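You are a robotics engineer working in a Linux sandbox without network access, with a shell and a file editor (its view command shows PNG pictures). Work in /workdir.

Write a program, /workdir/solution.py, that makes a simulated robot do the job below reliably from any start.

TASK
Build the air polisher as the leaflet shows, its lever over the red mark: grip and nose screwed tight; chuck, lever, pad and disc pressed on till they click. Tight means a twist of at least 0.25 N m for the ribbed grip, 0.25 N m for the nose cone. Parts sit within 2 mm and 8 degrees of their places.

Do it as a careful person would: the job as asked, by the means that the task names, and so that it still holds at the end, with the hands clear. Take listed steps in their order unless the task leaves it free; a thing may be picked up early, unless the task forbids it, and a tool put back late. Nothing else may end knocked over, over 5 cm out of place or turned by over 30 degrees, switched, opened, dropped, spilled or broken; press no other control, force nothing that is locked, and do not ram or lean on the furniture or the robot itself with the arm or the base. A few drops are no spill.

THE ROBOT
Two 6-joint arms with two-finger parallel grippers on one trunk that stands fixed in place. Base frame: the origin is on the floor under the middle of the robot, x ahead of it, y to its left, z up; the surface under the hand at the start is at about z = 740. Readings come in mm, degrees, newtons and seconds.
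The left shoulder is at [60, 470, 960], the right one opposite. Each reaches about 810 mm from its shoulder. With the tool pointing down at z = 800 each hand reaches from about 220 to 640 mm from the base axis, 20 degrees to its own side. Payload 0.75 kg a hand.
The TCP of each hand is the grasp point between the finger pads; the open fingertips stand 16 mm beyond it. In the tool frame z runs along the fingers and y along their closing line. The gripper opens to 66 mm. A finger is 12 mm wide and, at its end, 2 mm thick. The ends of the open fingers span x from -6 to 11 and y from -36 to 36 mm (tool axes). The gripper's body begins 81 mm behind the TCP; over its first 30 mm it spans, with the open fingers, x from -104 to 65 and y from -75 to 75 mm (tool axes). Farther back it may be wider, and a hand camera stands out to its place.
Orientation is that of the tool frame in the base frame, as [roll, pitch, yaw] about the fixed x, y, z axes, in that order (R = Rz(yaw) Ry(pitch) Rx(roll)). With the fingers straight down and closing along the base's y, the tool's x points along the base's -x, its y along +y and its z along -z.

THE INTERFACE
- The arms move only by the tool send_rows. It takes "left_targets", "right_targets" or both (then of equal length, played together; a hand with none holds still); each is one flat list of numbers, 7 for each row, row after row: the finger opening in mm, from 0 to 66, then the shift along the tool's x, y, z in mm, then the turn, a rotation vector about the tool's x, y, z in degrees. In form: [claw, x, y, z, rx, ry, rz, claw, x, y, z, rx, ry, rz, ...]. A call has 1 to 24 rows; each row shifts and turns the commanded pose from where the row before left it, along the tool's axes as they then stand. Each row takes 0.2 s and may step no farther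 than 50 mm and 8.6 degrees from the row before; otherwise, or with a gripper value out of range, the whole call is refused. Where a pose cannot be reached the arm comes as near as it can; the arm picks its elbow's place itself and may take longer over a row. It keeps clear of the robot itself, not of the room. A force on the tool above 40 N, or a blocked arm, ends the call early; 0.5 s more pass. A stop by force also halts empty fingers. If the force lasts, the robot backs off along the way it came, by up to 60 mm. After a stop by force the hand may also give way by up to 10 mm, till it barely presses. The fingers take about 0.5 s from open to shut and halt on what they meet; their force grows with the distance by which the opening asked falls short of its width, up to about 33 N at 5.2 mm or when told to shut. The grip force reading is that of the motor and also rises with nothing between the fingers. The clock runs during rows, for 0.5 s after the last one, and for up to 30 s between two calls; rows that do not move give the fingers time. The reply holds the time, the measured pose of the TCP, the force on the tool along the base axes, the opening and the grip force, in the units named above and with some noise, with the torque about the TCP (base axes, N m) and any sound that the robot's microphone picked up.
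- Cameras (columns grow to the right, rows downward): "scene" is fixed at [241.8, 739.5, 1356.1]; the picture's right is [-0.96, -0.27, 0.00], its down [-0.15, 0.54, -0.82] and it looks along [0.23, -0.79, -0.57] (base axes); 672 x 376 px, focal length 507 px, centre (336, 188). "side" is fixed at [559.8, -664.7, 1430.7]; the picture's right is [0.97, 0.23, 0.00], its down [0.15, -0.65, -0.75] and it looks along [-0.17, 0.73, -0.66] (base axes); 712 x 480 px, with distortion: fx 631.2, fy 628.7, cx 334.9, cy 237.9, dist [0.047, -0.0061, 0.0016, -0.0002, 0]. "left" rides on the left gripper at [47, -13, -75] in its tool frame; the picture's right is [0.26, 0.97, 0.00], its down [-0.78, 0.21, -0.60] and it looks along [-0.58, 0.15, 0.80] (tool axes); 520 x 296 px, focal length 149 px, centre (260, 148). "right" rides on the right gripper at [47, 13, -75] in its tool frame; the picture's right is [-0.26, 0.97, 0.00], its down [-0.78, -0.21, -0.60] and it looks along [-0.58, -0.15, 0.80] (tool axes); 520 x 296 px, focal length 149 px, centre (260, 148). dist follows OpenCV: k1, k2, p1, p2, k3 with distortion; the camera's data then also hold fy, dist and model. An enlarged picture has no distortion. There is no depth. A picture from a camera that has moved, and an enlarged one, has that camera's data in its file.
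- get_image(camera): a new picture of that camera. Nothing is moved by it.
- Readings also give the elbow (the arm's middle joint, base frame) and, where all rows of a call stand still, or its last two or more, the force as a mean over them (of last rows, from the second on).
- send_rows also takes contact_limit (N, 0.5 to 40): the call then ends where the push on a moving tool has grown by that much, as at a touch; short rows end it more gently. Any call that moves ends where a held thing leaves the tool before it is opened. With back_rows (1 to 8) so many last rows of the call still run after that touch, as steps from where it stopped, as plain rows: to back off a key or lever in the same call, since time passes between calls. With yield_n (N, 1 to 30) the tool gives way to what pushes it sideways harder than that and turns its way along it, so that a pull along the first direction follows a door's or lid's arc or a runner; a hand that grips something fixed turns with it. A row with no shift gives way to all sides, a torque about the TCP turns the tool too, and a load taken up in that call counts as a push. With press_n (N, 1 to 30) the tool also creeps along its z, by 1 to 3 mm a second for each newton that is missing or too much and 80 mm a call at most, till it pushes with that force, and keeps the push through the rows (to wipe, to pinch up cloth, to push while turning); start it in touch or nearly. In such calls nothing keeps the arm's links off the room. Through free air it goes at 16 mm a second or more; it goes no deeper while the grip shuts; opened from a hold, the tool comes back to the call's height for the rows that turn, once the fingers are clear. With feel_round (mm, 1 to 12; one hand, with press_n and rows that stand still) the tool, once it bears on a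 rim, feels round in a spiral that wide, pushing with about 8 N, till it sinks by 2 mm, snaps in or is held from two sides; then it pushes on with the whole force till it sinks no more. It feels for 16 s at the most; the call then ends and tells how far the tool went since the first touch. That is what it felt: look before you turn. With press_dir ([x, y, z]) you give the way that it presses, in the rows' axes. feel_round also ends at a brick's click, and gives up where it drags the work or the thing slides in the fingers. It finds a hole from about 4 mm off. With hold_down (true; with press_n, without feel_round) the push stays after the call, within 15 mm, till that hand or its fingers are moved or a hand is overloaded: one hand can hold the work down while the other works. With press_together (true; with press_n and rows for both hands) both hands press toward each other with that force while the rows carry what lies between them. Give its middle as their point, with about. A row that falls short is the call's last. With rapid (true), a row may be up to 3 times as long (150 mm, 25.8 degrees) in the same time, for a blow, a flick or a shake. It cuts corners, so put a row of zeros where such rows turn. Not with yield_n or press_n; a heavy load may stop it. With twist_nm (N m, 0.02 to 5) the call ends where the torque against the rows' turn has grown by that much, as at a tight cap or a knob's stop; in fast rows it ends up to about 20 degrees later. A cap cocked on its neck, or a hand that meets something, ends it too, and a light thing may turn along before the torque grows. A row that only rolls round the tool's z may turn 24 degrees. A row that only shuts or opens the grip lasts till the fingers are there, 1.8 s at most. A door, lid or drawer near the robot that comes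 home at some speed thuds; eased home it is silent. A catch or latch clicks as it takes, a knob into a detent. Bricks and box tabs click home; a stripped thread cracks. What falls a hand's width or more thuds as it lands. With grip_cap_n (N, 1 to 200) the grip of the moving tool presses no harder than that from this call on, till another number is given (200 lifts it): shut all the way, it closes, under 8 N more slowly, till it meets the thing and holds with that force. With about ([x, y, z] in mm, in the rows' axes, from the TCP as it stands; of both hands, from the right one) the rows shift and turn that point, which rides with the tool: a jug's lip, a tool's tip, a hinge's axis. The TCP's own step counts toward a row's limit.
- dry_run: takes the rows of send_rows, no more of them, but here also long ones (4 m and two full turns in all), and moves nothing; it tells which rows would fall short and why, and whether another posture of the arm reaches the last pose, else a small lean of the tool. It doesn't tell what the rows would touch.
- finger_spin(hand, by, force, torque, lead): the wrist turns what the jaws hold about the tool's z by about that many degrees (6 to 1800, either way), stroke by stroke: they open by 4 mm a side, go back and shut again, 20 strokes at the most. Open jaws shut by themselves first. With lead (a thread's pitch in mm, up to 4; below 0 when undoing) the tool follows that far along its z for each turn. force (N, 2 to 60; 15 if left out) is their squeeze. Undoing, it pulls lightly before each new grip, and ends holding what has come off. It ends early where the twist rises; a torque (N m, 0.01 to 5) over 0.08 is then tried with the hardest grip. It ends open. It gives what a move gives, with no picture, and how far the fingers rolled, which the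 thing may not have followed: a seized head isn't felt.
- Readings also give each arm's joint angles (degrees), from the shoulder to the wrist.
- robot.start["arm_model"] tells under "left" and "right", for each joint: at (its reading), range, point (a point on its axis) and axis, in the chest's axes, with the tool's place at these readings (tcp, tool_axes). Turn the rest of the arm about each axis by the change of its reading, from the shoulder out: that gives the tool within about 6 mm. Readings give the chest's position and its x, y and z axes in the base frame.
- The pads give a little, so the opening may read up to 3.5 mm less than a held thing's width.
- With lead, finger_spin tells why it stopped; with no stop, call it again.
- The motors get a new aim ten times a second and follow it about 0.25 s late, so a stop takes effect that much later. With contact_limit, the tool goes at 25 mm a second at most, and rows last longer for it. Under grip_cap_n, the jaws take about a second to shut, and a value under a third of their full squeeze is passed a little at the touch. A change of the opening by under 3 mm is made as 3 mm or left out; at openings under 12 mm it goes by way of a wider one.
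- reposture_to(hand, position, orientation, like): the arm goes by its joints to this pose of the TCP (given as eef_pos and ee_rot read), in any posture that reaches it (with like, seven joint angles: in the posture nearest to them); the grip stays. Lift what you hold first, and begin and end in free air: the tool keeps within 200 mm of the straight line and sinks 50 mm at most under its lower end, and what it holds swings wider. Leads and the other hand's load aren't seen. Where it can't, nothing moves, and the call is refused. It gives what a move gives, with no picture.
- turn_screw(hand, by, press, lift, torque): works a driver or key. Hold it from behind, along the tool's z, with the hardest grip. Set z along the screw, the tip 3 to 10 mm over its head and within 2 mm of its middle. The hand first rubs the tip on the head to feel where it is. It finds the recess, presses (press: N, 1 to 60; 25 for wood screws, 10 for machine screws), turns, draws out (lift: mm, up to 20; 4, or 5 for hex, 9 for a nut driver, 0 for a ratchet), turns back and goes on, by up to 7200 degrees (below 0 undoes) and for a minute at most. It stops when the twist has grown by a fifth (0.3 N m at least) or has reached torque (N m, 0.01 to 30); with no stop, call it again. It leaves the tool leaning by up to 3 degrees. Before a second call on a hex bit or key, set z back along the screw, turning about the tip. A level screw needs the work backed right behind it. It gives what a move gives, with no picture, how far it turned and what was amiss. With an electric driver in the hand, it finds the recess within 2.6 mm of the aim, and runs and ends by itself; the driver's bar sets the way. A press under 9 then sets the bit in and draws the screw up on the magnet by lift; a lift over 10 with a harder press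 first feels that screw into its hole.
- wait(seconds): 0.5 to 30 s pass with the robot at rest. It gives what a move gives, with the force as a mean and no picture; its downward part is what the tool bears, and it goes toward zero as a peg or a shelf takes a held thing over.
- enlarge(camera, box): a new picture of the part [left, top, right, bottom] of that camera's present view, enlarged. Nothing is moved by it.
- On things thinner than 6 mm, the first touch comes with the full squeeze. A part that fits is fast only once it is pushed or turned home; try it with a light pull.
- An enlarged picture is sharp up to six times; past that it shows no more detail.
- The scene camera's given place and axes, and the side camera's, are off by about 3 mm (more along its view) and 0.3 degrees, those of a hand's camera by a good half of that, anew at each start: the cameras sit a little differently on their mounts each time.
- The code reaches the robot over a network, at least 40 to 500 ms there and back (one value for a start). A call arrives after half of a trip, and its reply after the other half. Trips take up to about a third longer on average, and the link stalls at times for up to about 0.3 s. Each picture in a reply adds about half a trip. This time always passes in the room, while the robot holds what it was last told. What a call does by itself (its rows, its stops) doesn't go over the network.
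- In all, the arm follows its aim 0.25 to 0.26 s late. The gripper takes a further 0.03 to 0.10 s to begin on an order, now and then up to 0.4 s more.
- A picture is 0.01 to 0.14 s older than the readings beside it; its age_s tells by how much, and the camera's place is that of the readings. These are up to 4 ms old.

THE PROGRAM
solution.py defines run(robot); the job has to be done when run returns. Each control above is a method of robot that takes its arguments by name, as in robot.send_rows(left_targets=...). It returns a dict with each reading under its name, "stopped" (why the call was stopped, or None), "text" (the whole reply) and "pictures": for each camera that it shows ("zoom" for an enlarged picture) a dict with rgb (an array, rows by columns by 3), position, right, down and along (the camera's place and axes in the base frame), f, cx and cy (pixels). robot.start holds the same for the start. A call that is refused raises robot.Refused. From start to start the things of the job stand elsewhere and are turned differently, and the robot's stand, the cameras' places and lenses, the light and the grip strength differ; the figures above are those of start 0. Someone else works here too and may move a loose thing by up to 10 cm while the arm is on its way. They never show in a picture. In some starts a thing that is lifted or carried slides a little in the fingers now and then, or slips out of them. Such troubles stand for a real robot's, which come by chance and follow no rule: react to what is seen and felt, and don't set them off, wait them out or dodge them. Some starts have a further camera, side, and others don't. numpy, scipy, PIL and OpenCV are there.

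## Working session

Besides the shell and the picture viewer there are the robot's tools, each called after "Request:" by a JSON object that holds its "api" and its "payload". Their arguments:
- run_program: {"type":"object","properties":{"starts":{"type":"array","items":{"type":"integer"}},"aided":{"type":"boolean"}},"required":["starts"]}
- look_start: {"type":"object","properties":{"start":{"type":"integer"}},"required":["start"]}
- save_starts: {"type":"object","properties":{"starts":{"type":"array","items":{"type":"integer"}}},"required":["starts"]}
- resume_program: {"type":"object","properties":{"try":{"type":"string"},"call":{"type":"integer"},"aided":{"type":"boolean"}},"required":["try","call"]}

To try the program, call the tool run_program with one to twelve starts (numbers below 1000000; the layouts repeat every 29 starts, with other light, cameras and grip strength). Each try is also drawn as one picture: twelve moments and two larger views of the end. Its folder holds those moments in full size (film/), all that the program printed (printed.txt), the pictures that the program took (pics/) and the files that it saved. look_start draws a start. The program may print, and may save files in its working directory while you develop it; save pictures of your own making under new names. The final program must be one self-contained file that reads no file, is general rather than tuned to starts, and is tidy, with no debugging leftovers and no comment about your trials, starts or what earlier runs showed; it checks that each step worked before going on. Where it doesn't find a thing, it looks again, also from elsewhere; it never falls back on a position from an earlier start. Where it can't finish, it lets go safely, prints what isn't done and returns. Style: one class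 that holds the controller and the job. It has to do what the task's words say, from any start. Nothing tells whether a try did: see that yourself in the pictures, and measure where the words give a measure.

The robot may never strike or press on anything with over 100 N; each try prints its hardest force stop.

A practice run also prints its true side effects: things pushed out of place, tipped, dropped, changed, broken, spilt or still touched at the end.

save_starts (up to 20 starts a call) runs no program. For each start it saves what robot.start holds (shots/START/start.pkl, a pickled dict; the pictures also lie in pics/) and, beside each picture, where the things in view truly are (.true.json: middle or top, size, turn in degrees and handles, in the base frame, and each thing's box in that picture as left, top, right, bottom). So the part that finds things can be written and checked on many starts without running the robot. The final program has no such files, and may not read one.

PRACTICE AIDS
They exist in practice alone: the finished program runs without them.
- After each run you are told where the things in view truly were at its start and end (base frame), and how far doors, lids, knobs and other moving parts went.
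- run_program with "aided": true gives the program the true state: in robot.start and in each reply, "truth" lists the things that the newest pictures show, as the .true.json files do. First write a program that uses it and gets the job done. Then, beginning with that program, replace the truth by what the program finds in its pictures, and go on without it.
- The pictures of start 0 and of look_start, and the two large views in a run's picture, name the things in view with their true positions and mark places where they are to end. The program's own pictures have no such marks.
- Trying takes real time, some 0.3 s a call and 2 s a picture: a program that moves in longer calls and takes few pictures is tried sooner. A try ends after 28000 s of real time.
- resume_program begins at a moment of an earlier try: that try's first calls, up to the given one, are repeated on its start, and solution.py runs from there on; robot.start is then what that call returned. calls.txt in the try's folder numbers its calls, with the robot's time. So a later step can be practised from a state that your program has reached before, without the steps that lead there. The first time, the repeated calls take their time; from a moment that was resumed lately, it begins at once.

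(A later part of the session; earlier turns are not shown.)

```bash
cd /workdir && ls && wc -l src/*.py && cat mk.sh && cat src/a_geom.py
```

```text
__pycache__
dev
mk.sh
ov.sh
pics
runs
shots
solution.py
src
start0
   140 src/a_geom.py
   164 src/b_shapes.py
   115 src/c_parts.py
   287 src/d_sight.py
    42 src/e_chain.py
   105 src/f_plan.py
  1194 src/g_robot.py
  2047 total
#!/bin/bash
# mk.sh UNTIL [RESUME-snapshot] [extra file]
cd /workdir
cat src/[a-g]_*.py dev/harness.py > solution.py
echo "UNTIL='$1'; RESUME='${2:+/workdir/$2}'" >> solution.py
[ -n "$3" ] && cat $3 >> solution.py
python -m py_compile solution.py
[ -n "$2" ] && python -c "
import pickle; print('call',pickle.load(open('$2','rb'))[0])"
exit 0
"""Builds the air polisher with two soft arms.

Every part has an edge model. The models are fitted to the camera pictures, which gives the true
places of hands and parts; the arms are then steered by those places, not by their own readings.
Units are mm, N and radians, unless a name or a comment says degrees.
"""
from functools import partial
from itertools import cycle, dropwhile, product
from types import SimpleNamespace

import cv2
import numpy as np
from scipy.spatial import ConvexHull
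from scipy.spatial.transform import Rotation

DEG = np.pi / 180
UP = np.array([0.0, 0.0, 1.0])


# ---------------------------------------------------------------- poses

def turn(vector):
    return cv2.Rodrigues(np.asarray(vector, float))[0]


def turn_of(matrix):
    return Rotation.from_matrix(matrix[:3, :3]).as_rotvec()


def square(axes):
    """The rotation nearest to rounded axes."""
    left, _, right = np.linalg.svd(np.asarray(axes, float))
    return left @ right


def pose(position=(0, 0, 0), rotation=None, yaw=0.0):
    matrix = np.eye(4)
    matrix[:3, :3] = turn(UP * yaw) if rotation is None else rotation
    matrix[:3, 3] = position
    return matrix


def inverse(matrix):
    return pose(-matrix[:3, :3].T @ matrix[:3, 3], matrix[:3, :3].T)


def carry(matrix, points):
    return np.asarray(points, float) @ matrix[:3, :3].T + matrix[:3, 3]


def step_of(twist):
    return pose(twist[:3], turn(twist[3:]))


def twist_between(first, second):
    """The shift and turn that lead from one pose to the other, along the axes of the first."""
    relative = inverse(first) @ second
    return np.concatenate([relative[:3, 3], turn_of(relative)])


def difference(first, second, shift, angle):
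    """How far two poses are apart, in units of a shift in mm and an angle in degrees."""
    return np.linalg.norm(twist_between(first, second) / np.repeat((shift, angle * DEG), 3))


def shifted(matrix, shift):
    return pose(matrix[:3, 3] + shift, matrix[:3, :3])


def yaw_of(matrix):
    return np.arctan2(matrix[1, 0] - matrix[0, 1], matrix[0, 0] + matrix[1, 1])


def azimuth_of(tool):
    return np.arctan2(tool[1, 2], tool[0, 2])


def tilt_of(matrix):
    return np.arccos(np.clip(matrix[2, 2], -1, 1))


def wrap(angle, period=2 * np.pi):
    return (angle + period / 2) % period - period / 2


def heading(angle):
    return np.array([np.cos(angle), np.sin(angle), 0.0])


def leaning(azimuth, lean):
    """Tool axes with a level closing line and the fingers leaning out toward the azimuth."""
    along = heading(azimuth) * np.sin(lean) - UP * np.cos(lean)
    closing = heading(azimuth + np.pi / 2)
    return np.stack([np.cross(closing, along), closing, along], axis=1)


def spread(shift, angle, about=None):
    """A pose covariance from standard deviations in mm and degrees, about a pose within the thing."""
    sigma = np.concatenate([np.broadcast_to(shift, 3), np.broadcast_to(angle, 3) * DEG])
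    about = np.eye(4) if about is None else about
    axes = about[:3, :3]
    root = np.block([[axes, np.cross(about[:3, 3], axes.T).T], [np.zeros((3, 3)), axes]]) * np.maximum(sigma, 1e-4)
    return root @ root.T


def between(first, second, share):
    rotation = first[:3, :3] @ turn(share * turn_of(first[:3, :3].T @ second[:3, :3]))
    return pose(first[:3, 3] + share * (second[:3, 3] - first[:3, 3]), rotation)


def eased(count):
    """Shares of a way that is begun and ended gently."""
    shares = np.arange(1, count + 1) / count
    return shares * shares * (3 - 2 * shares)


def ramp(first, second, pace, hold=0):
    """Poses from one to the other, at most pace mm and a third as many degrees apart."""
    twist = twist_between(first, second)
    count = int(max(np.linalg.norm(twist[:3]), 3 * np.linalg.norm(twist[3:]) / DEG) / pace) + 1
    return [first] * hold + [between(first, second, (k + 1) / count) for k in range(count)]


def picture_pose(picture):
    return pose(picture["position"], square(np.transpose([picture["right"], picture["down"], picture["along"]])))


def read_pose(reply, hand):
    return pose(reply[hand + "_eef_pos"], Rotation.from_euler("xyz", reply[hand + "_ee_rot"], degrees=True).as_matrix())


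def distance_to(point, start, end):
    share = np.clip((point - start) @ (end - start) / max((end - start) @ (end - start), 1e-9), 0, 1)
    return np.linalg.norm(start + share * (end - start) - point)


def unit(vectors):
    return vectors / np.maximum(np.linalg.norm(vectors, axis=-1, keepdims=True), 1e-9)
```

```bash
cd /workdir && sed -n 1,520p src/g_robot.py
```

```text
# ---------------------------------------------------------------- controller and job

SIDES = {"left": 1, "right": -1}
SEEN = 0.25
FAINT = 0.16
AROUND = np.arange(0, 360, 6) * DEG
LEVEL = spread((40, 40, 0.3), (0.03, 0.03, 20))
PLAY = spread(0.5, 0.25)
BAND_TOP = np.array([0.13, 0.5, 0.5, 0.15, -0.15, 0.1]) * DEG
HALF_BAND = np.array([0.13, 0.83, 0.33, 0.12, 0.12, 0.15]) * DEG
LOAD_SHARE = np.array([0, 0.0125, 0, 0, 0, 0])
JITTER = np.array([0.05, 0.14, 0.22, 0.1, 0.2, 0.1]) * DEG
CREEP = np.array([0.06, 0.3, 0.25, 0.15, 0.2, 0.15]) * DEG
STIFFNESS = np.array([3.0, 4.5, 6.0, 3.0, 3.5, 3.0]) * 1000 / DEG
TWIST = 0.42
PITCH = 1.5
DRAG_DRIFT = np.array([0.01, 0.15, 0.08, 0.05, 0.05, 0.02, 0.01, 0.08, 0.03, 0.01, 0.01, 0.01, 0, 0, 0]) * DEG


class Polisher:
    """Keeps track of arms and parts, steers the arms, and builds the polisher. A step that does not work raises RuntimeError."""

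    def __init__(self, robot):
        self.robot, self.reply, self.chance = robot, robot.start, np.random.default_rng(0)
        self.cov, self.tracked, self.things = np.zeros((0, 0)), [], {}
        self.clicked, self.tried, self.sightings = False, [], []
        self.arms = {hand: self.make_arm(hand) for hand in SIDES}

    # ------------------------------------------------------------ what is known, and how well

    def make_arm(self, hand):
        start = self.robot.start
        chain, read = chain_of(start, hand), read_pose(start, hand)
        mount = inverse(read) @ picture_pose(start["pictures"][hand])
        base = frame("base", np.eye(4))
        tool = frame("tool", read, base)
        arm = SimpleNamespace(
            hand=hand, side=SIDES[hand], chain=chain, base=base, tool=tool, camera=frame("camera", mount, tool), mount=mount,
            lens={key: start["pictures"][hand][key] for key in ("f", "cx", "cy")}, size=start["pictures"][hand]["rgb"].shape[1::-1],
            fingers=[frame("finger", np.eye(4), tool, finger_body(side)) for side in (-1, 1)],
            palm=frame("palm", np.eye(4), tool, HAND), shoulder=chain.points[1],
            angles=chain.angles, offsets=np.zeros(6), play=np.eye(4), slot=None, width=OPEN, claw=OPEN, aim=read,
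            held=None, hold=None)
        self.forget_lags(arm)
        self.doubt(arm, np.eye(6) * (2 * DEG) ** 2)
        self.doubt(base, spread(2.0, 0.1, pose(arm.shoulder)))
        self.doubt(tool, PLAY)
        self.doubt(arm.camera, spread(1.8, 0.2))
        self.tracked += [base, arm.camera]
        self.note(arm, read, start[hand + "_grip_width"])
        return arm

    def doubt(self, thing, cov):
        """Replaces what is known about how far a thing may be off."""
        if thing.slot is None:
            thing.slot = slice(len(self.cov), len(self.cov) + 6)
            self.cov = np.pad(self.cov, (0, 6))
        self.cov[thing.slot] = self.cov[:, thing.slot] = 0
        self.cov[thing.slot, thing.slot] = cov

    def loosen(self, thing, cov):
        self.cov[thing.slot, thing.slot] += cov

    def add(self, name, kind, local, parent, cov):
        thing = self.things[name] = frame(name, local, parent, SHAPES[kind])
        thing.kind = kind
        self.tracked.append(thing)
        self.doubt(thing, cov)
        return thing

    def hand_over(self, thing, parent, cov, place=None):
        """Makes a thing part of another from now on."""
        place = world(thing) if place is None else place
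        thing.parent, thing.local = parent, place if parent is None else inverse(world(parent)) @ place
        self.doubt(thing, cov)

    def note(self, arm, read, width=None):
        """Takes in a reading. The play between reading and truth is forgotten as the joints move."""
        angles = backward(arm.chain, read, arm.angles)[0]
        keep, slot = np.exp(-np.abs(angles - arm.angles).sum() / (40 * DEG)), arm.tool.slot
        self.cov[slot] *= keep
        self.cov[:, slot] *= keep
        self.cov[slot, slot] += (1 - keep ** 2) * PLAY
        arm.angles, arm.play = angles, step_of(keep * twist_between(np.eye(4), arm.play))
        arm.tool.local = forward(arm.chain, angles + arm.offsets)[0] @ arm.play
        if width is not None:
            arm.width = width
            for finger, side in zip(arm.fingers, (-1, 1)):
                finger.local = pose((0, side * width / 2, 0))

    def linkage(self, free):
        """How the free frames' twists follow from all unknowns."""
        link = np.zeros((len(free), 6, len(self.cov)))
        for rows, thing in zip(link, free):
            rows[:, thing.slot] = np.eye(6)
            for arm in self.arms.values():
                if thing is arm.tool:
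                    rows[:, arm.slot] = forward(arm.chain, arm.angles + arm.offsets)[1]
        return link.reshape(-1, len(self.cov))

    def absorb(self, free, priors, link, posterior):
        """Passes the outcome of a fit on to all unknowns."""
        prior = link @ self.cov @ link.T
        gain = np.linalg.solve(prior, link @ self.cov).T
        change = gain @ np.concatenate([twist_between(first, thing.local) for first, thing in zip(priors, free)])
        self.cov -= gain @ (prior - posterior) @ gain.T
        self.cov = (self.cov + self.cov.T) / 2
        for thing in self.tracked:
            if not among(thing, free):
                nudge([thing], change[thing.slot])
        for arm in self.arms.values():
            arm.offsets = arm.offsets + change[arm.slot]
            rigid = forward(arm.chain, arm.angles + arm.offsets)[0]
            if not among(arm.tool, free):
                arm.tool.local = rigid @ arm.play @ step_of(change[arm.tool.slot])
            arm.play = inverse(rigid) @ arm.tool.local

    def memory(self):
        return (self.cov.copy(), [(thing, thing.parent, thing.local) for thing in self.tracked],
                [(arm, arm.offsets, arm.play, arm.tool.local) for arm in self.arms.values()])

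    def recall(self, memory):
        self.cov = memory[0].copy()
        for thing, parent, local in memory[1]:
            thing.parent, thing.local = parent, local
        for arm, offsets, play, local in memory[2]:
            arm.offsets, arm.play, arm.tool.local = offsets, play, local

    def known(self, but=None):
        return [thing for thing in self.things.values() if thing is not but and not thing.lost]

    def standing_on(self, base, but=None):
        return [thing for thing in self.things.values() if among(base, lineage(thing)) and thing is not but]

    def stack(self, but=None):
        return self.standing_on(self.things["fixture"], but)

    def floor_at(self, point):
        """The height of the table, or of the board or the fixture's plate that lies there."""
        for name, half, top in (("left board", (105, 100), 0), ("right board", (105, 100), 0), ("fixture", (44, 50), 8)):
            place = world(self.things[name])
            if (abs(carry(inverse(place), point)[:2]) < half).all():
                return place[2, 3] + top
        return TABLE

    # ------------------------------------------------------------ looking

    def call(self, control, **arguments):
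        try:
            reply = getattr(self.robot, control)(**arguments)
        except self.robot.Refused as refusal:
            raise RuntimeError(f"{control} was refused: {refusal}") from refusal
        heard = " ".join(line for line in reply["text"].split("\n") if line.startswith("heard"))
        self.clicked = (self.clicked or "snap" in heard or "click" in heard) and "pop" not in heard
        return reply

    def look(self, arm, point, span):
        """A view from a hand's camera, enlarged till it is about span mm high around a point."""
        local = carry(inverse(world(arm.camera)), point)
        depth, size = max(local[2], 20), np.array(arm.size, float)
        half = size / 2 / np.clip(size[1] * depth ** 2 / (arm.lens["f"] * span * np.hypot(depth, local[1])), 1.05, 6)
        centre = np.clip(local[:2] / depth * arm.lens["f"] + (arm.lens["cx"], arm.lens["cy"]), half, size - half)
        box = np.clip(np.concatenate([centre - half, centre + half]), 0, np.tile(size, 2))
        picture = self.call("enlarge", camera=arm.hand, box=box.round(2).tolist())["pictures"]["zoom"]
        self.note(arm, picture_pose(picture) @ inverse(arm.mount))
        return view_of(picture, arm.camera)

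    def both_look(self, arm, point, span):
        return [self.look(eye, point, span) for eye in (arm, self.other(arm))]

    def hands_in(self, view):
        return [each for arm in self.arms.values() for each in arm.fingers + [arm.palm] * (view.camera is not arm.camera)]

    def covers(self, view):
        return self.hands_in(view) + self.known()

    def fit(self, view, things, seek=True, covers=None, begin=None):
        """Fits things to a view and gives how well they agree with it; where they are not seen, nothing is changed.

        With begin, the fit sets out from that pose of the first thing, however far it is from what was known.
        """
        covers = self.covers(view) if covers is None else covers
        samples = visible_edges(view, things, covers)
        if count_of(samples) < 12:
            return 0.0
        free = []
        for each in lineage(view.camera) + [each for sample in samples for each in lineage(sample.thing)]:
            if each.slot is not None and not among(each, free):
                free.append(each)
        link, priors = self.linkage(free), [thing.local for thing in free]
        prior = link @ self.cov @ link.T
        if begin is not None:
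            things[0].local = begin
        if seek:
            search(samples, free, prior)
        else:
            refine(samples, free, priors, prior, (4, 3, 2, 1.5))
        samples = visible_edges(view, [sample.thing for sample in samples], covers)
        posterior = refine(samples, free, priors, prior, (1.5, 1, 1))
        score = agreement(samples).mean() if count_of(samples) >= 12 else 0.0
        if score >= SEEN:
            self.absorb(free, priors, link, posterior)
        else:
            for thing, first in zip(free, priors):
                thing.local = first
        return score

    def weigh(self, views, things, seek=True, handicap=0.0):
        """Fits things to the views in turn. Gives the best and the least view's agreement, that of all edges, and what is then known."""
        score = max([self.fit(view, things, seek) for view in views])
        each = [agreement(visible_edges(view, things, self.covers(view))) for view in views]
        edges = np.concatenate(each)
        return SimpleNamespace(score=score, mean=edges.sum() / (len(edges) + 1), evidence=(edges - 0.15 - handicap).sum(),
                               least=min((seen.sum() + 3) / (len(seen) + 10) for seen in each), count=len(edges),
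                               memory=self.memory())

    def adopt(self, outcomes):
        best = max(outcomes, key=lambda outcome: (outcome.score >= SEEN, outcome.least > FAINT, outcome.evidence))
        self.recall(best.memory)
        return best

    def refit(self, views, things, loose, wide, good):
        """Fits things to views, in either order; where they agree less than well, tries whether a frame is off by far more."""
        before, outcomes = self.memory(), []
        for widen in (0, 1):
            for order in [views, views[::-1]][:len(views)]:
                self.recall(before)
                self.loosen(loose, wide * widen)
                outcomes.append(self.weigh(order, things, handicap=0.04 * widen))
            if max(outcome.mean for outcome in outcomes) >= good:
                break
        return self.adopt(outcomes).score

    def pick_guess(self, views, root, guesses, cov, seek=False):
        """Fits a thing, with all that stands on it, from the guessed pose that the views bear out best."""
        before, outcomes = self.memory(), []
        for guess in guesses:
            self.recall(before)
            self.hand_over(root, root.parent, cov, guess)
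            outcomes.append(self.weigh(views, self.standing_on(root), seek))
        return self.adopt(outcomes)

    def locate(self, view, root, centre, radius, yaws=AROUND):
        """Looks for a thing, with all that stands on it, anywhere within a radius."""
        before = self.memory()
        guesses = [guess for _, guess in scan(view, root, self.standing_on(root), centre, radius, yaws)]
        found = self.pick_guess([view], root, guesses, LEVEL).score >= SEEN
        if not found:
            self.recall(before)
        return found

    def find(self, arm, root, span, radius, yaws=AROUND):
        """Locates a thing from where the hand is, else from other sides. Gives the view, and what was known before it."""
        centre = world(root)[:3, 3]
        for swerve in (None, 0, 30, -30):
            if swerve is not None:
                self.watch(arm, centre + UP * 150, 150, swerve * DEG)
            view, before = self.look(arm, centre - (radius / 5, 0, 0), span), self.memory()
            if self.locate(view, root, centre, radius, yaws):
                return view, before
        raise RuntimeError(f"the {root.name} is not to be seen")

    def calibrate(self, arm):
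        """Finds how the camera sits on its mount, from the fingers in its picture."""
        edges = [frame("finger", np.eye(4), finger, finger_edges(side)) for finger, side in zip(arm.fingers, (-1, 1))]
        self.fit(self.look(arm, carry(world(arm.tool), (-12, 0, -5)), 90), edges, covers=[])

    def survey(self):
        """Finds the two boards and the fixture between them, and how the arms stand to each other."""
        self.things, (left, right) = {}, self.arms.values()
        for arm in (left, right):
            self.park(arm)
            self.calibrate(arm)
            board = self.add(arm.hand + " board", "board", pose((450, arm.side * 190, TABLE + BOARD_TOP)), None, LEVEL)
            for name, (kind, x, y, z, yaw) in BOARDS[arm.hand].items():
                self.add(name, kind, pose((x, y, z), yaw=yaw * DEG), board, spread((0.6, 0.6, 0.15), (0.2, 0.2, 1)))
            self.find(arm, board, 400, 150)
        centre = np.mean([self.things[hand + " board"].local[:3, 3] for hand in SIDES], axis=0) + (30, 0, -BOARD_TOP)
        fixture = self.add("fixture", "fixture", pose(centre), None, LEVEL)
        for arm in (left, right):
            self.watch(arm, centre + UP * 90, 150)
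        view, _ = self.find(left, fixture, 260, 120)
        ends = [redness(view, carry(world(fixture), (x, 0, 8))) for x in (-37, 37)]
        if ends[1] > ends[0]:
            self.pick_guess([view], fixture, [world(fixture) @ pose(yaw=np.pi)], LEVEL)
        view, before = self.find(right, fixture, 220, 70, yaw_of(world(fixture)) + np.arange(-16, 17, 4) * DEG)
        seen = inverse(world(view.camera)) @ world(fixture)
        self.recall(before)
        if self.fit(view, [fixture], seek=False, begin=world(view.camera) @ seen) < SEEN:
            raise RuntimeError("the two hands do not agree on where the fixture is")
        for view in self.both_look(left, world(fixture)[:3, 3], 200):
            self.fit(view, self.known())
        return True

    # ------------------------------------------------------------ moving

    def take_reply(self, reply):
        self.reply = reply
        for arm in self.arms.values():
            self.note(arm, read_pose(reply, arm.hand), reply[arm.hand + "_grip_width"])
        return reply

    def send(self, arm, aims, **options):
        """Plays commanded poses, one a row; the rows are rounded as the robot rounds them."""
        rows = []
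        for aim in aims:
            twist = twist_between(arm.aim, aim)
            pieces = int(max(np.linalg.norm(twist[:3]) / 48, np.linalg.norm(twist[3:]) / (8.4 * DEG))) + 1
            for left in range(pieces, 0, -1):
                twist = twist_between(arm.aim, between(arm.aim, aim, 1 / left))
                shift, angle = twist[:3].round(1), (twist[3:] / DEG).round(2)
                arm.aim = arm.aim @ pose(shift, turn(angle * DEG))
                rows.append([float(arm.claw), *shift.tolist(), *angle.tolist()])
        for first in range(0, len(rows), 24):
            self.take_reply(self.call("send_rows", **{arm.hand + "_targets": sum(rows[first:first + 24], [])}, **options))
            if self.reply["stopped"]:
                for each in self.arms.values():
                    each.aim = read_pose(self.reply, each.hand)
                raise RuntimeError(self.reply["stopped"])
            if "would meet" in self.reply["text"]:
                raise RuntimeError(f"the {arm.hand} arm's way is not free")
        return self.reply

    def angles_for(self, arm, target, near=None):
        """The joint readings at which the tool truly has a pose."""
        near = arm.angles if near is None else near
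        angles, miss = backward(arm.chain, inverse(arm.base.local) @ target @ inverse(arm.play), near + arm.offsets)
        return angles - arm.offsets, miss

    def lag_model(self, arm, angles, ways):
        """By how much each joint trails its command, as a usual value and as rows that weigh arm.drag.

        Friction holds a joint within a band; one that moves is at the band's edge (way 1 or -1).
        arm.drag holds how middle and half width of the bands differ from the usual, and the small
        turn by which the motors' aim falls short of the command.
        """
        half = HALF_BAND + LOAD_SHARE * angles
        short = np.linalg.inv(forward(arm.chain, angles)[1])[:, 3:]
        return BAND_TOP + (ways - 1) * half, np.hstack([np.eye(6), np.eye(6) * ways, short])

    def lags(self, arm, angles, ways):
        usual, rows = self.lag_model(arm, angles, ways)
        return usual + rows @ arm.drag

    def aim_at(self, arm, angles, ways):
        return forward(arm.chain, angles + self.lags(arm, angles, ways))[0]

    def forget_lags(self, arm):
        arm.drag, arm.drag_cov = np.zeros(15), np.diag((3 * DRAG_DRIFT) ** 2)

    def forget_turn(self, arm):
        arm.drag[12:] = arm.drag_cov[12:] = arm.drag_cov[:, 12:] = 0
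        arm.drag_cov[12:, 12:] = np.eye(3) * (0.22 * DEG) ** 2

    def learn_lags(self, arm, before, ways):
        """Kalman update of the friction bands after a move through free air."""
        lag, moved = backward(arm.chain, arm.aim, arm.angles)[0] - arm.angles, arm.angles - before
        low, high = self.lags(arm, arm.angles, -1), self.lags(arm, arm.angles, 1)
        ways = np.where(lag > high, 1, np.where(lag < low, -1, np.where(moved * ways > CREEP, ways, 0)))
        usual, rows = self.lag_model(arm, arm.angles, ways)
        noise = np.diag((JITTER + (ways == 0) * HALF_BAND * (3, 10, 3, 0.6, 0.6, 0.6)) ** 2)
        arm.drag_cov += np.diag(DRAG_DRIFT ** 2) * (0.02 + min(1, np.abs(moved).max()))
        gain = arm.drag_cov @ rows.T @ np.linalg.inv(rows @ arm.drag_cov @ rows.T + noise)
        arm.drag += gain @ (lag - usual - rows @ arm.drag)
        arm.drag_cov -= gain @ rows @ arm.drag_cov
        arm.drag_cov = (arm.drag_cov + arm.drag_cov.T) / 2
        arm.drag[6:12] = np.maximum(arm.drag[6:12], -0.7 * HALF_BAND)

    def follow(self, arm, path, slack=12.0, free=True, **options):
        """Moves through joint angles, one set a row; each command leads by its joint's friction, built up by slack mm a row."""
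        before, ways, aims = arm.angles, np.zeros(6), []
        self.forget_turn(arm)
        for angles, ahead in zip([before, *path], path):
            ways = np.where(np.abs(ahead - angles) * len(path) > 0.05 * DEG, np.sign(ahead - angles), ways)
            aims = aims or ramp(arm.aim, self.aim_at(arm, before, ways), slack)
            aims.append(self.aim_at(arm, ahead, ways))
        self.send(arm, aims, **options)
        if free:
            self.learn_lags(arm, before, ways)

    def trace(self, arm, poses, **options):
        path = [arm.angles]
        for place in poses:
            angles, miss = self.angles_for(arm, place, path[-1])
            if miss > 3:
                raise RuntimeError(f"a place is out of the {arm.hand} arm's reach")
            path.append(angles)
        self.follow(arm, path[1:], **options)

    def glide(self, arm, target, pace=25.0, **options):
        """Moves the tool straight to a true pose, easing in and out; pace is in mm a row."""
        start = world(arm.tool)
        twist = twist_between(start, target)
        count = int(1.5 * max(np.linalg.norm(twist[:3]) / pace, np.linalg.norm(twist[3:]) / (6 * DEG))) + 2
        self.trace(arm, [between(start, target, share) for share in eased(count)], **options)

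    def slope(self, arm, point):
        """How a point of the tool moves for a turn of each joint."""
        jacobian = forward(arm.chain, arm.angles + arm.offsets)[1]
        return world(arm.tool)[:3, :3] @ (jacobian[:3] + np.cross(jacobian[3:].T, point).T)

    def slant(self, arm, point):
        """The line along which the shoulder, whose friction is least sure, lifts a point by 1 mm."""
        line = self.slope(arm, point)[:, 1]
        return line / line[2]

    def steer(self, arm, point, goal, pace=2.0, free=True, **options):
        """Takes a point of the tool a short way to a goal by shifts alone, since every turn shakes the wrist.

        Each row is the shift that does best on a sample of the friction bands that are thought possible.
        """
        before, slope = arm.angles, self.slope(arm, point)
        weights = np.eye(3) + np.outer(UP, UP * 0.35 - self.slant(arm, point))
        lead = np.linalg.inv(forward(arm.chain, before)[1])[:, :3] @ arm.aim[:3, :3].T
        lag = backward(arm.chain, arm.aim, before)[0] - before
        drags = arm.drag + self.chance.standard_normal((32, 15)) @ np.linalg.cholesky(arm.drag_cov + 1e-10 * np.eye(15)).T
        low, high = (usual + drags @ rows.T for usual, rows in (self.lag_model(arm, before, way) for way in (-1, 1)))
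        low, high = np.minimum(low, lag), np.maximum(high, lag)
        gap, moved, shift, aims = goal - carry(world(arm.tool), point), np.zeros((32, 6)), np.zeros(3), []
        count = int(np.linalg.norm(gap) / pace) + 1
        for row in range(count):
            last, rough = shift, self.chance.normal(0, 0.25, (32, 3)) @ lead.T
            for width, stretch in ((2 + pace, 0), (1.5, 9), (1.5, 0), (0.5, 0), (0.2, 0)):
                trials = self.chance.normal(0, width, (200, 3)) + self.chance.normal(0, stretch, (200, 1)) * unit(slope[:, 1])
                shifts = shift + trials * (np.arange(200) > 0)[:, None]
                commands = (lag + shifts @ lead.T)[:, None] + rough
                outcomes = np.clip(moved, commands - high, commands - low)
                misses = (outcomes @ slope.T - gap * (row + 1) / count) @ weights
                misses[..., 2] *= 1 + 0.7 * (misses[..., 2] < 0)
                best = np.argmin((misses ** 2).sum(axis=2).mean(axis=1) + 0.002 * ((shifts - last) ** 2).sum(axis=1))
                shift = shifts[best]
            moved = outcomes[best]
            aims.append(shifted(arm.aim, shift))
        self.send(arm, aims, **options)
        if free:
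            self.learn_lags(arm, before, np.sign(arm.angles - before))

    def settle(self, arm, point, goal, tolerance, depth=1.0, tries=8, free=True):
        """Steers till a point of the tool is near its goal, sideways and in depth. Gives the gap that is left."""
        aim = goal
        for attempt in range(tries + 1):
            gap = goal - carry(world(arm.tool), point)
            side = np.linalg.norm(gap - gap[2] * self.slant(arm, point))
            good = side < tolerance * (1 + attempt / 8) and abs(gap[2]) < depth * (1 + attempt / 16)
            if free and attempt >= 2 and np.linalg.norm(gap + aim - goal) > 9:
                raise RuntimeError(f"something holds the {arm.hand} hand back")
            if good or attempt == tries:
                return np.linalg.norm(gap)
            aim = goal + 5 * self.slant(arm, point) * (gap[2] > depth and attempt < tries - 2)
            self.steer(arm, point, aim, free=free)

    def lower(self, arm, point, goal, near=0.7):
        """Steers a point of the tool down to a goal in short stages. Gives up where something bears it."""
        owed = 0.0
        while owed < 6:
            height = carry(world(arm.tool), point)[2] - goal[2]
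            if height < near:
                return True
            wanted = min(height + 0.5, 9 - owed)
            self.steer(arm, point, goal + UP * (height - wanted), free=False)
            made = height - carry(world(arm.tool), point)[2] + goal[2]
            owed = max(0.0, owed * (0.4 if made > 1.5 else 1) + wanted - made)
        return False

    def grip(self, arm, claw, squeeze=None):
        arm.claw = claw
        self.send(arm, [arm.aim], grip_cap_n=squeeze or 200)

    def rest(self, arm):
        """Sets the command so that no joint pushes or creeps."""
        self.forget_turn(arm)
        self.send(arm, ramp(arm.aim, self.aim_at(arm, arm.angles, 0), 5.0))

    def other(self, arm):
        return self.arms["left" if arm.hand == "right" else "right"]

    def bearing(self, arm, point):
        return np.arctan2(*(point - arm.shoulder)[1::-1])

    def posture(self, arm, place):
        """The joint readings for a pose, with the wrist bent its usual way; None where it is out of reach."""
        wrist = carry(place, WRIST) - arm.shoulder
        if np.linalg.norm(wrist) > REACH + 0.5:
            return None
        angles, miss = self.angles_for(arm, place, np.array([-np.arctan2(wrist[1], wrist[0]), 25 * DEG, 95 * DEG, 0, 40 * DEG, 0]))
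        if wrap(angles[4]) < 0:
            angles, miss = self.angles_for(arm, place, angles * (1, 1, 1, 1, -1, 1) + (0, 0, 0, np.pi, 0, np.pi))
        angles[3:] = wrap(angles[3:])
        low, high = arm.chain.limits.T
        usual = angles[4] > 5 * DEG and abs(angles[3]) < 115 * DEG
        return angles if miss < 0.5 and usual and (low + 3 * DEG < angles).all() and (angles < high - 3 * DEG).all() else None

    def strain(self, arm, place):
        """How awkward a pose is for an arm; infinite where it is out of reach."""
        angles = self.posture(arm, place)
        if angles is None:
            return np.inf
        limits = np.exp(1 - np.abs(angles - arm.chain.limits.T).min() / (4 * DEG))
        return (np.exp((np.linalg.norm(carry(place, WRIST) - arm.shoulder) - 585) / 10) + (0.25 / np.sin(angles[4])) ** 2
                + (angles[3] / (60 * DEG)) ** 2 + (angles[5] / (90 * DEG)) ** 2 + 4 * limits)

    def ceiling(self, start, end, radius):
        """The height of the tallest thing that stands near the way between two poses."""
        held = [arm.held for arm in self.arms.values()]
        return max([TABLE + 40] + [top_of(thing) for thing in self.known() if not among(thing, held)
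                                   and distance_to(middle(thing)[:2], start[:2, 3], end[:2, 3]) < radius])

    def underside(self, arm, place):
        """The lowest height of a hand and its load at a pose."""
        load = [] if arm.held is None else [carry(arm.held.local, arm.held.form.skin)]
        return carry(place, np.concatenate([hand_points(arm.width), *load]))[:, 2].min()

    def raised(self, arm, place, height):
        """A pose lifted till hand and load are over a height, and drawn in as far as the arm's reach asks."""
        place = shifted(place, UP * max(0, height - self.underside(arm, place)))
        wrist = carry(place, WRIST) - arm.shoulder
        beyond = np.hypot(*wrist[:2]) - np.sqrt(max(REACH ** 2 - wrist[2] ** 2, 0))
        return shifted(place, -max(0, beyond) * unit(wrist * (1, 1, 0)))

    def sweep(self, arm, target, height):
```

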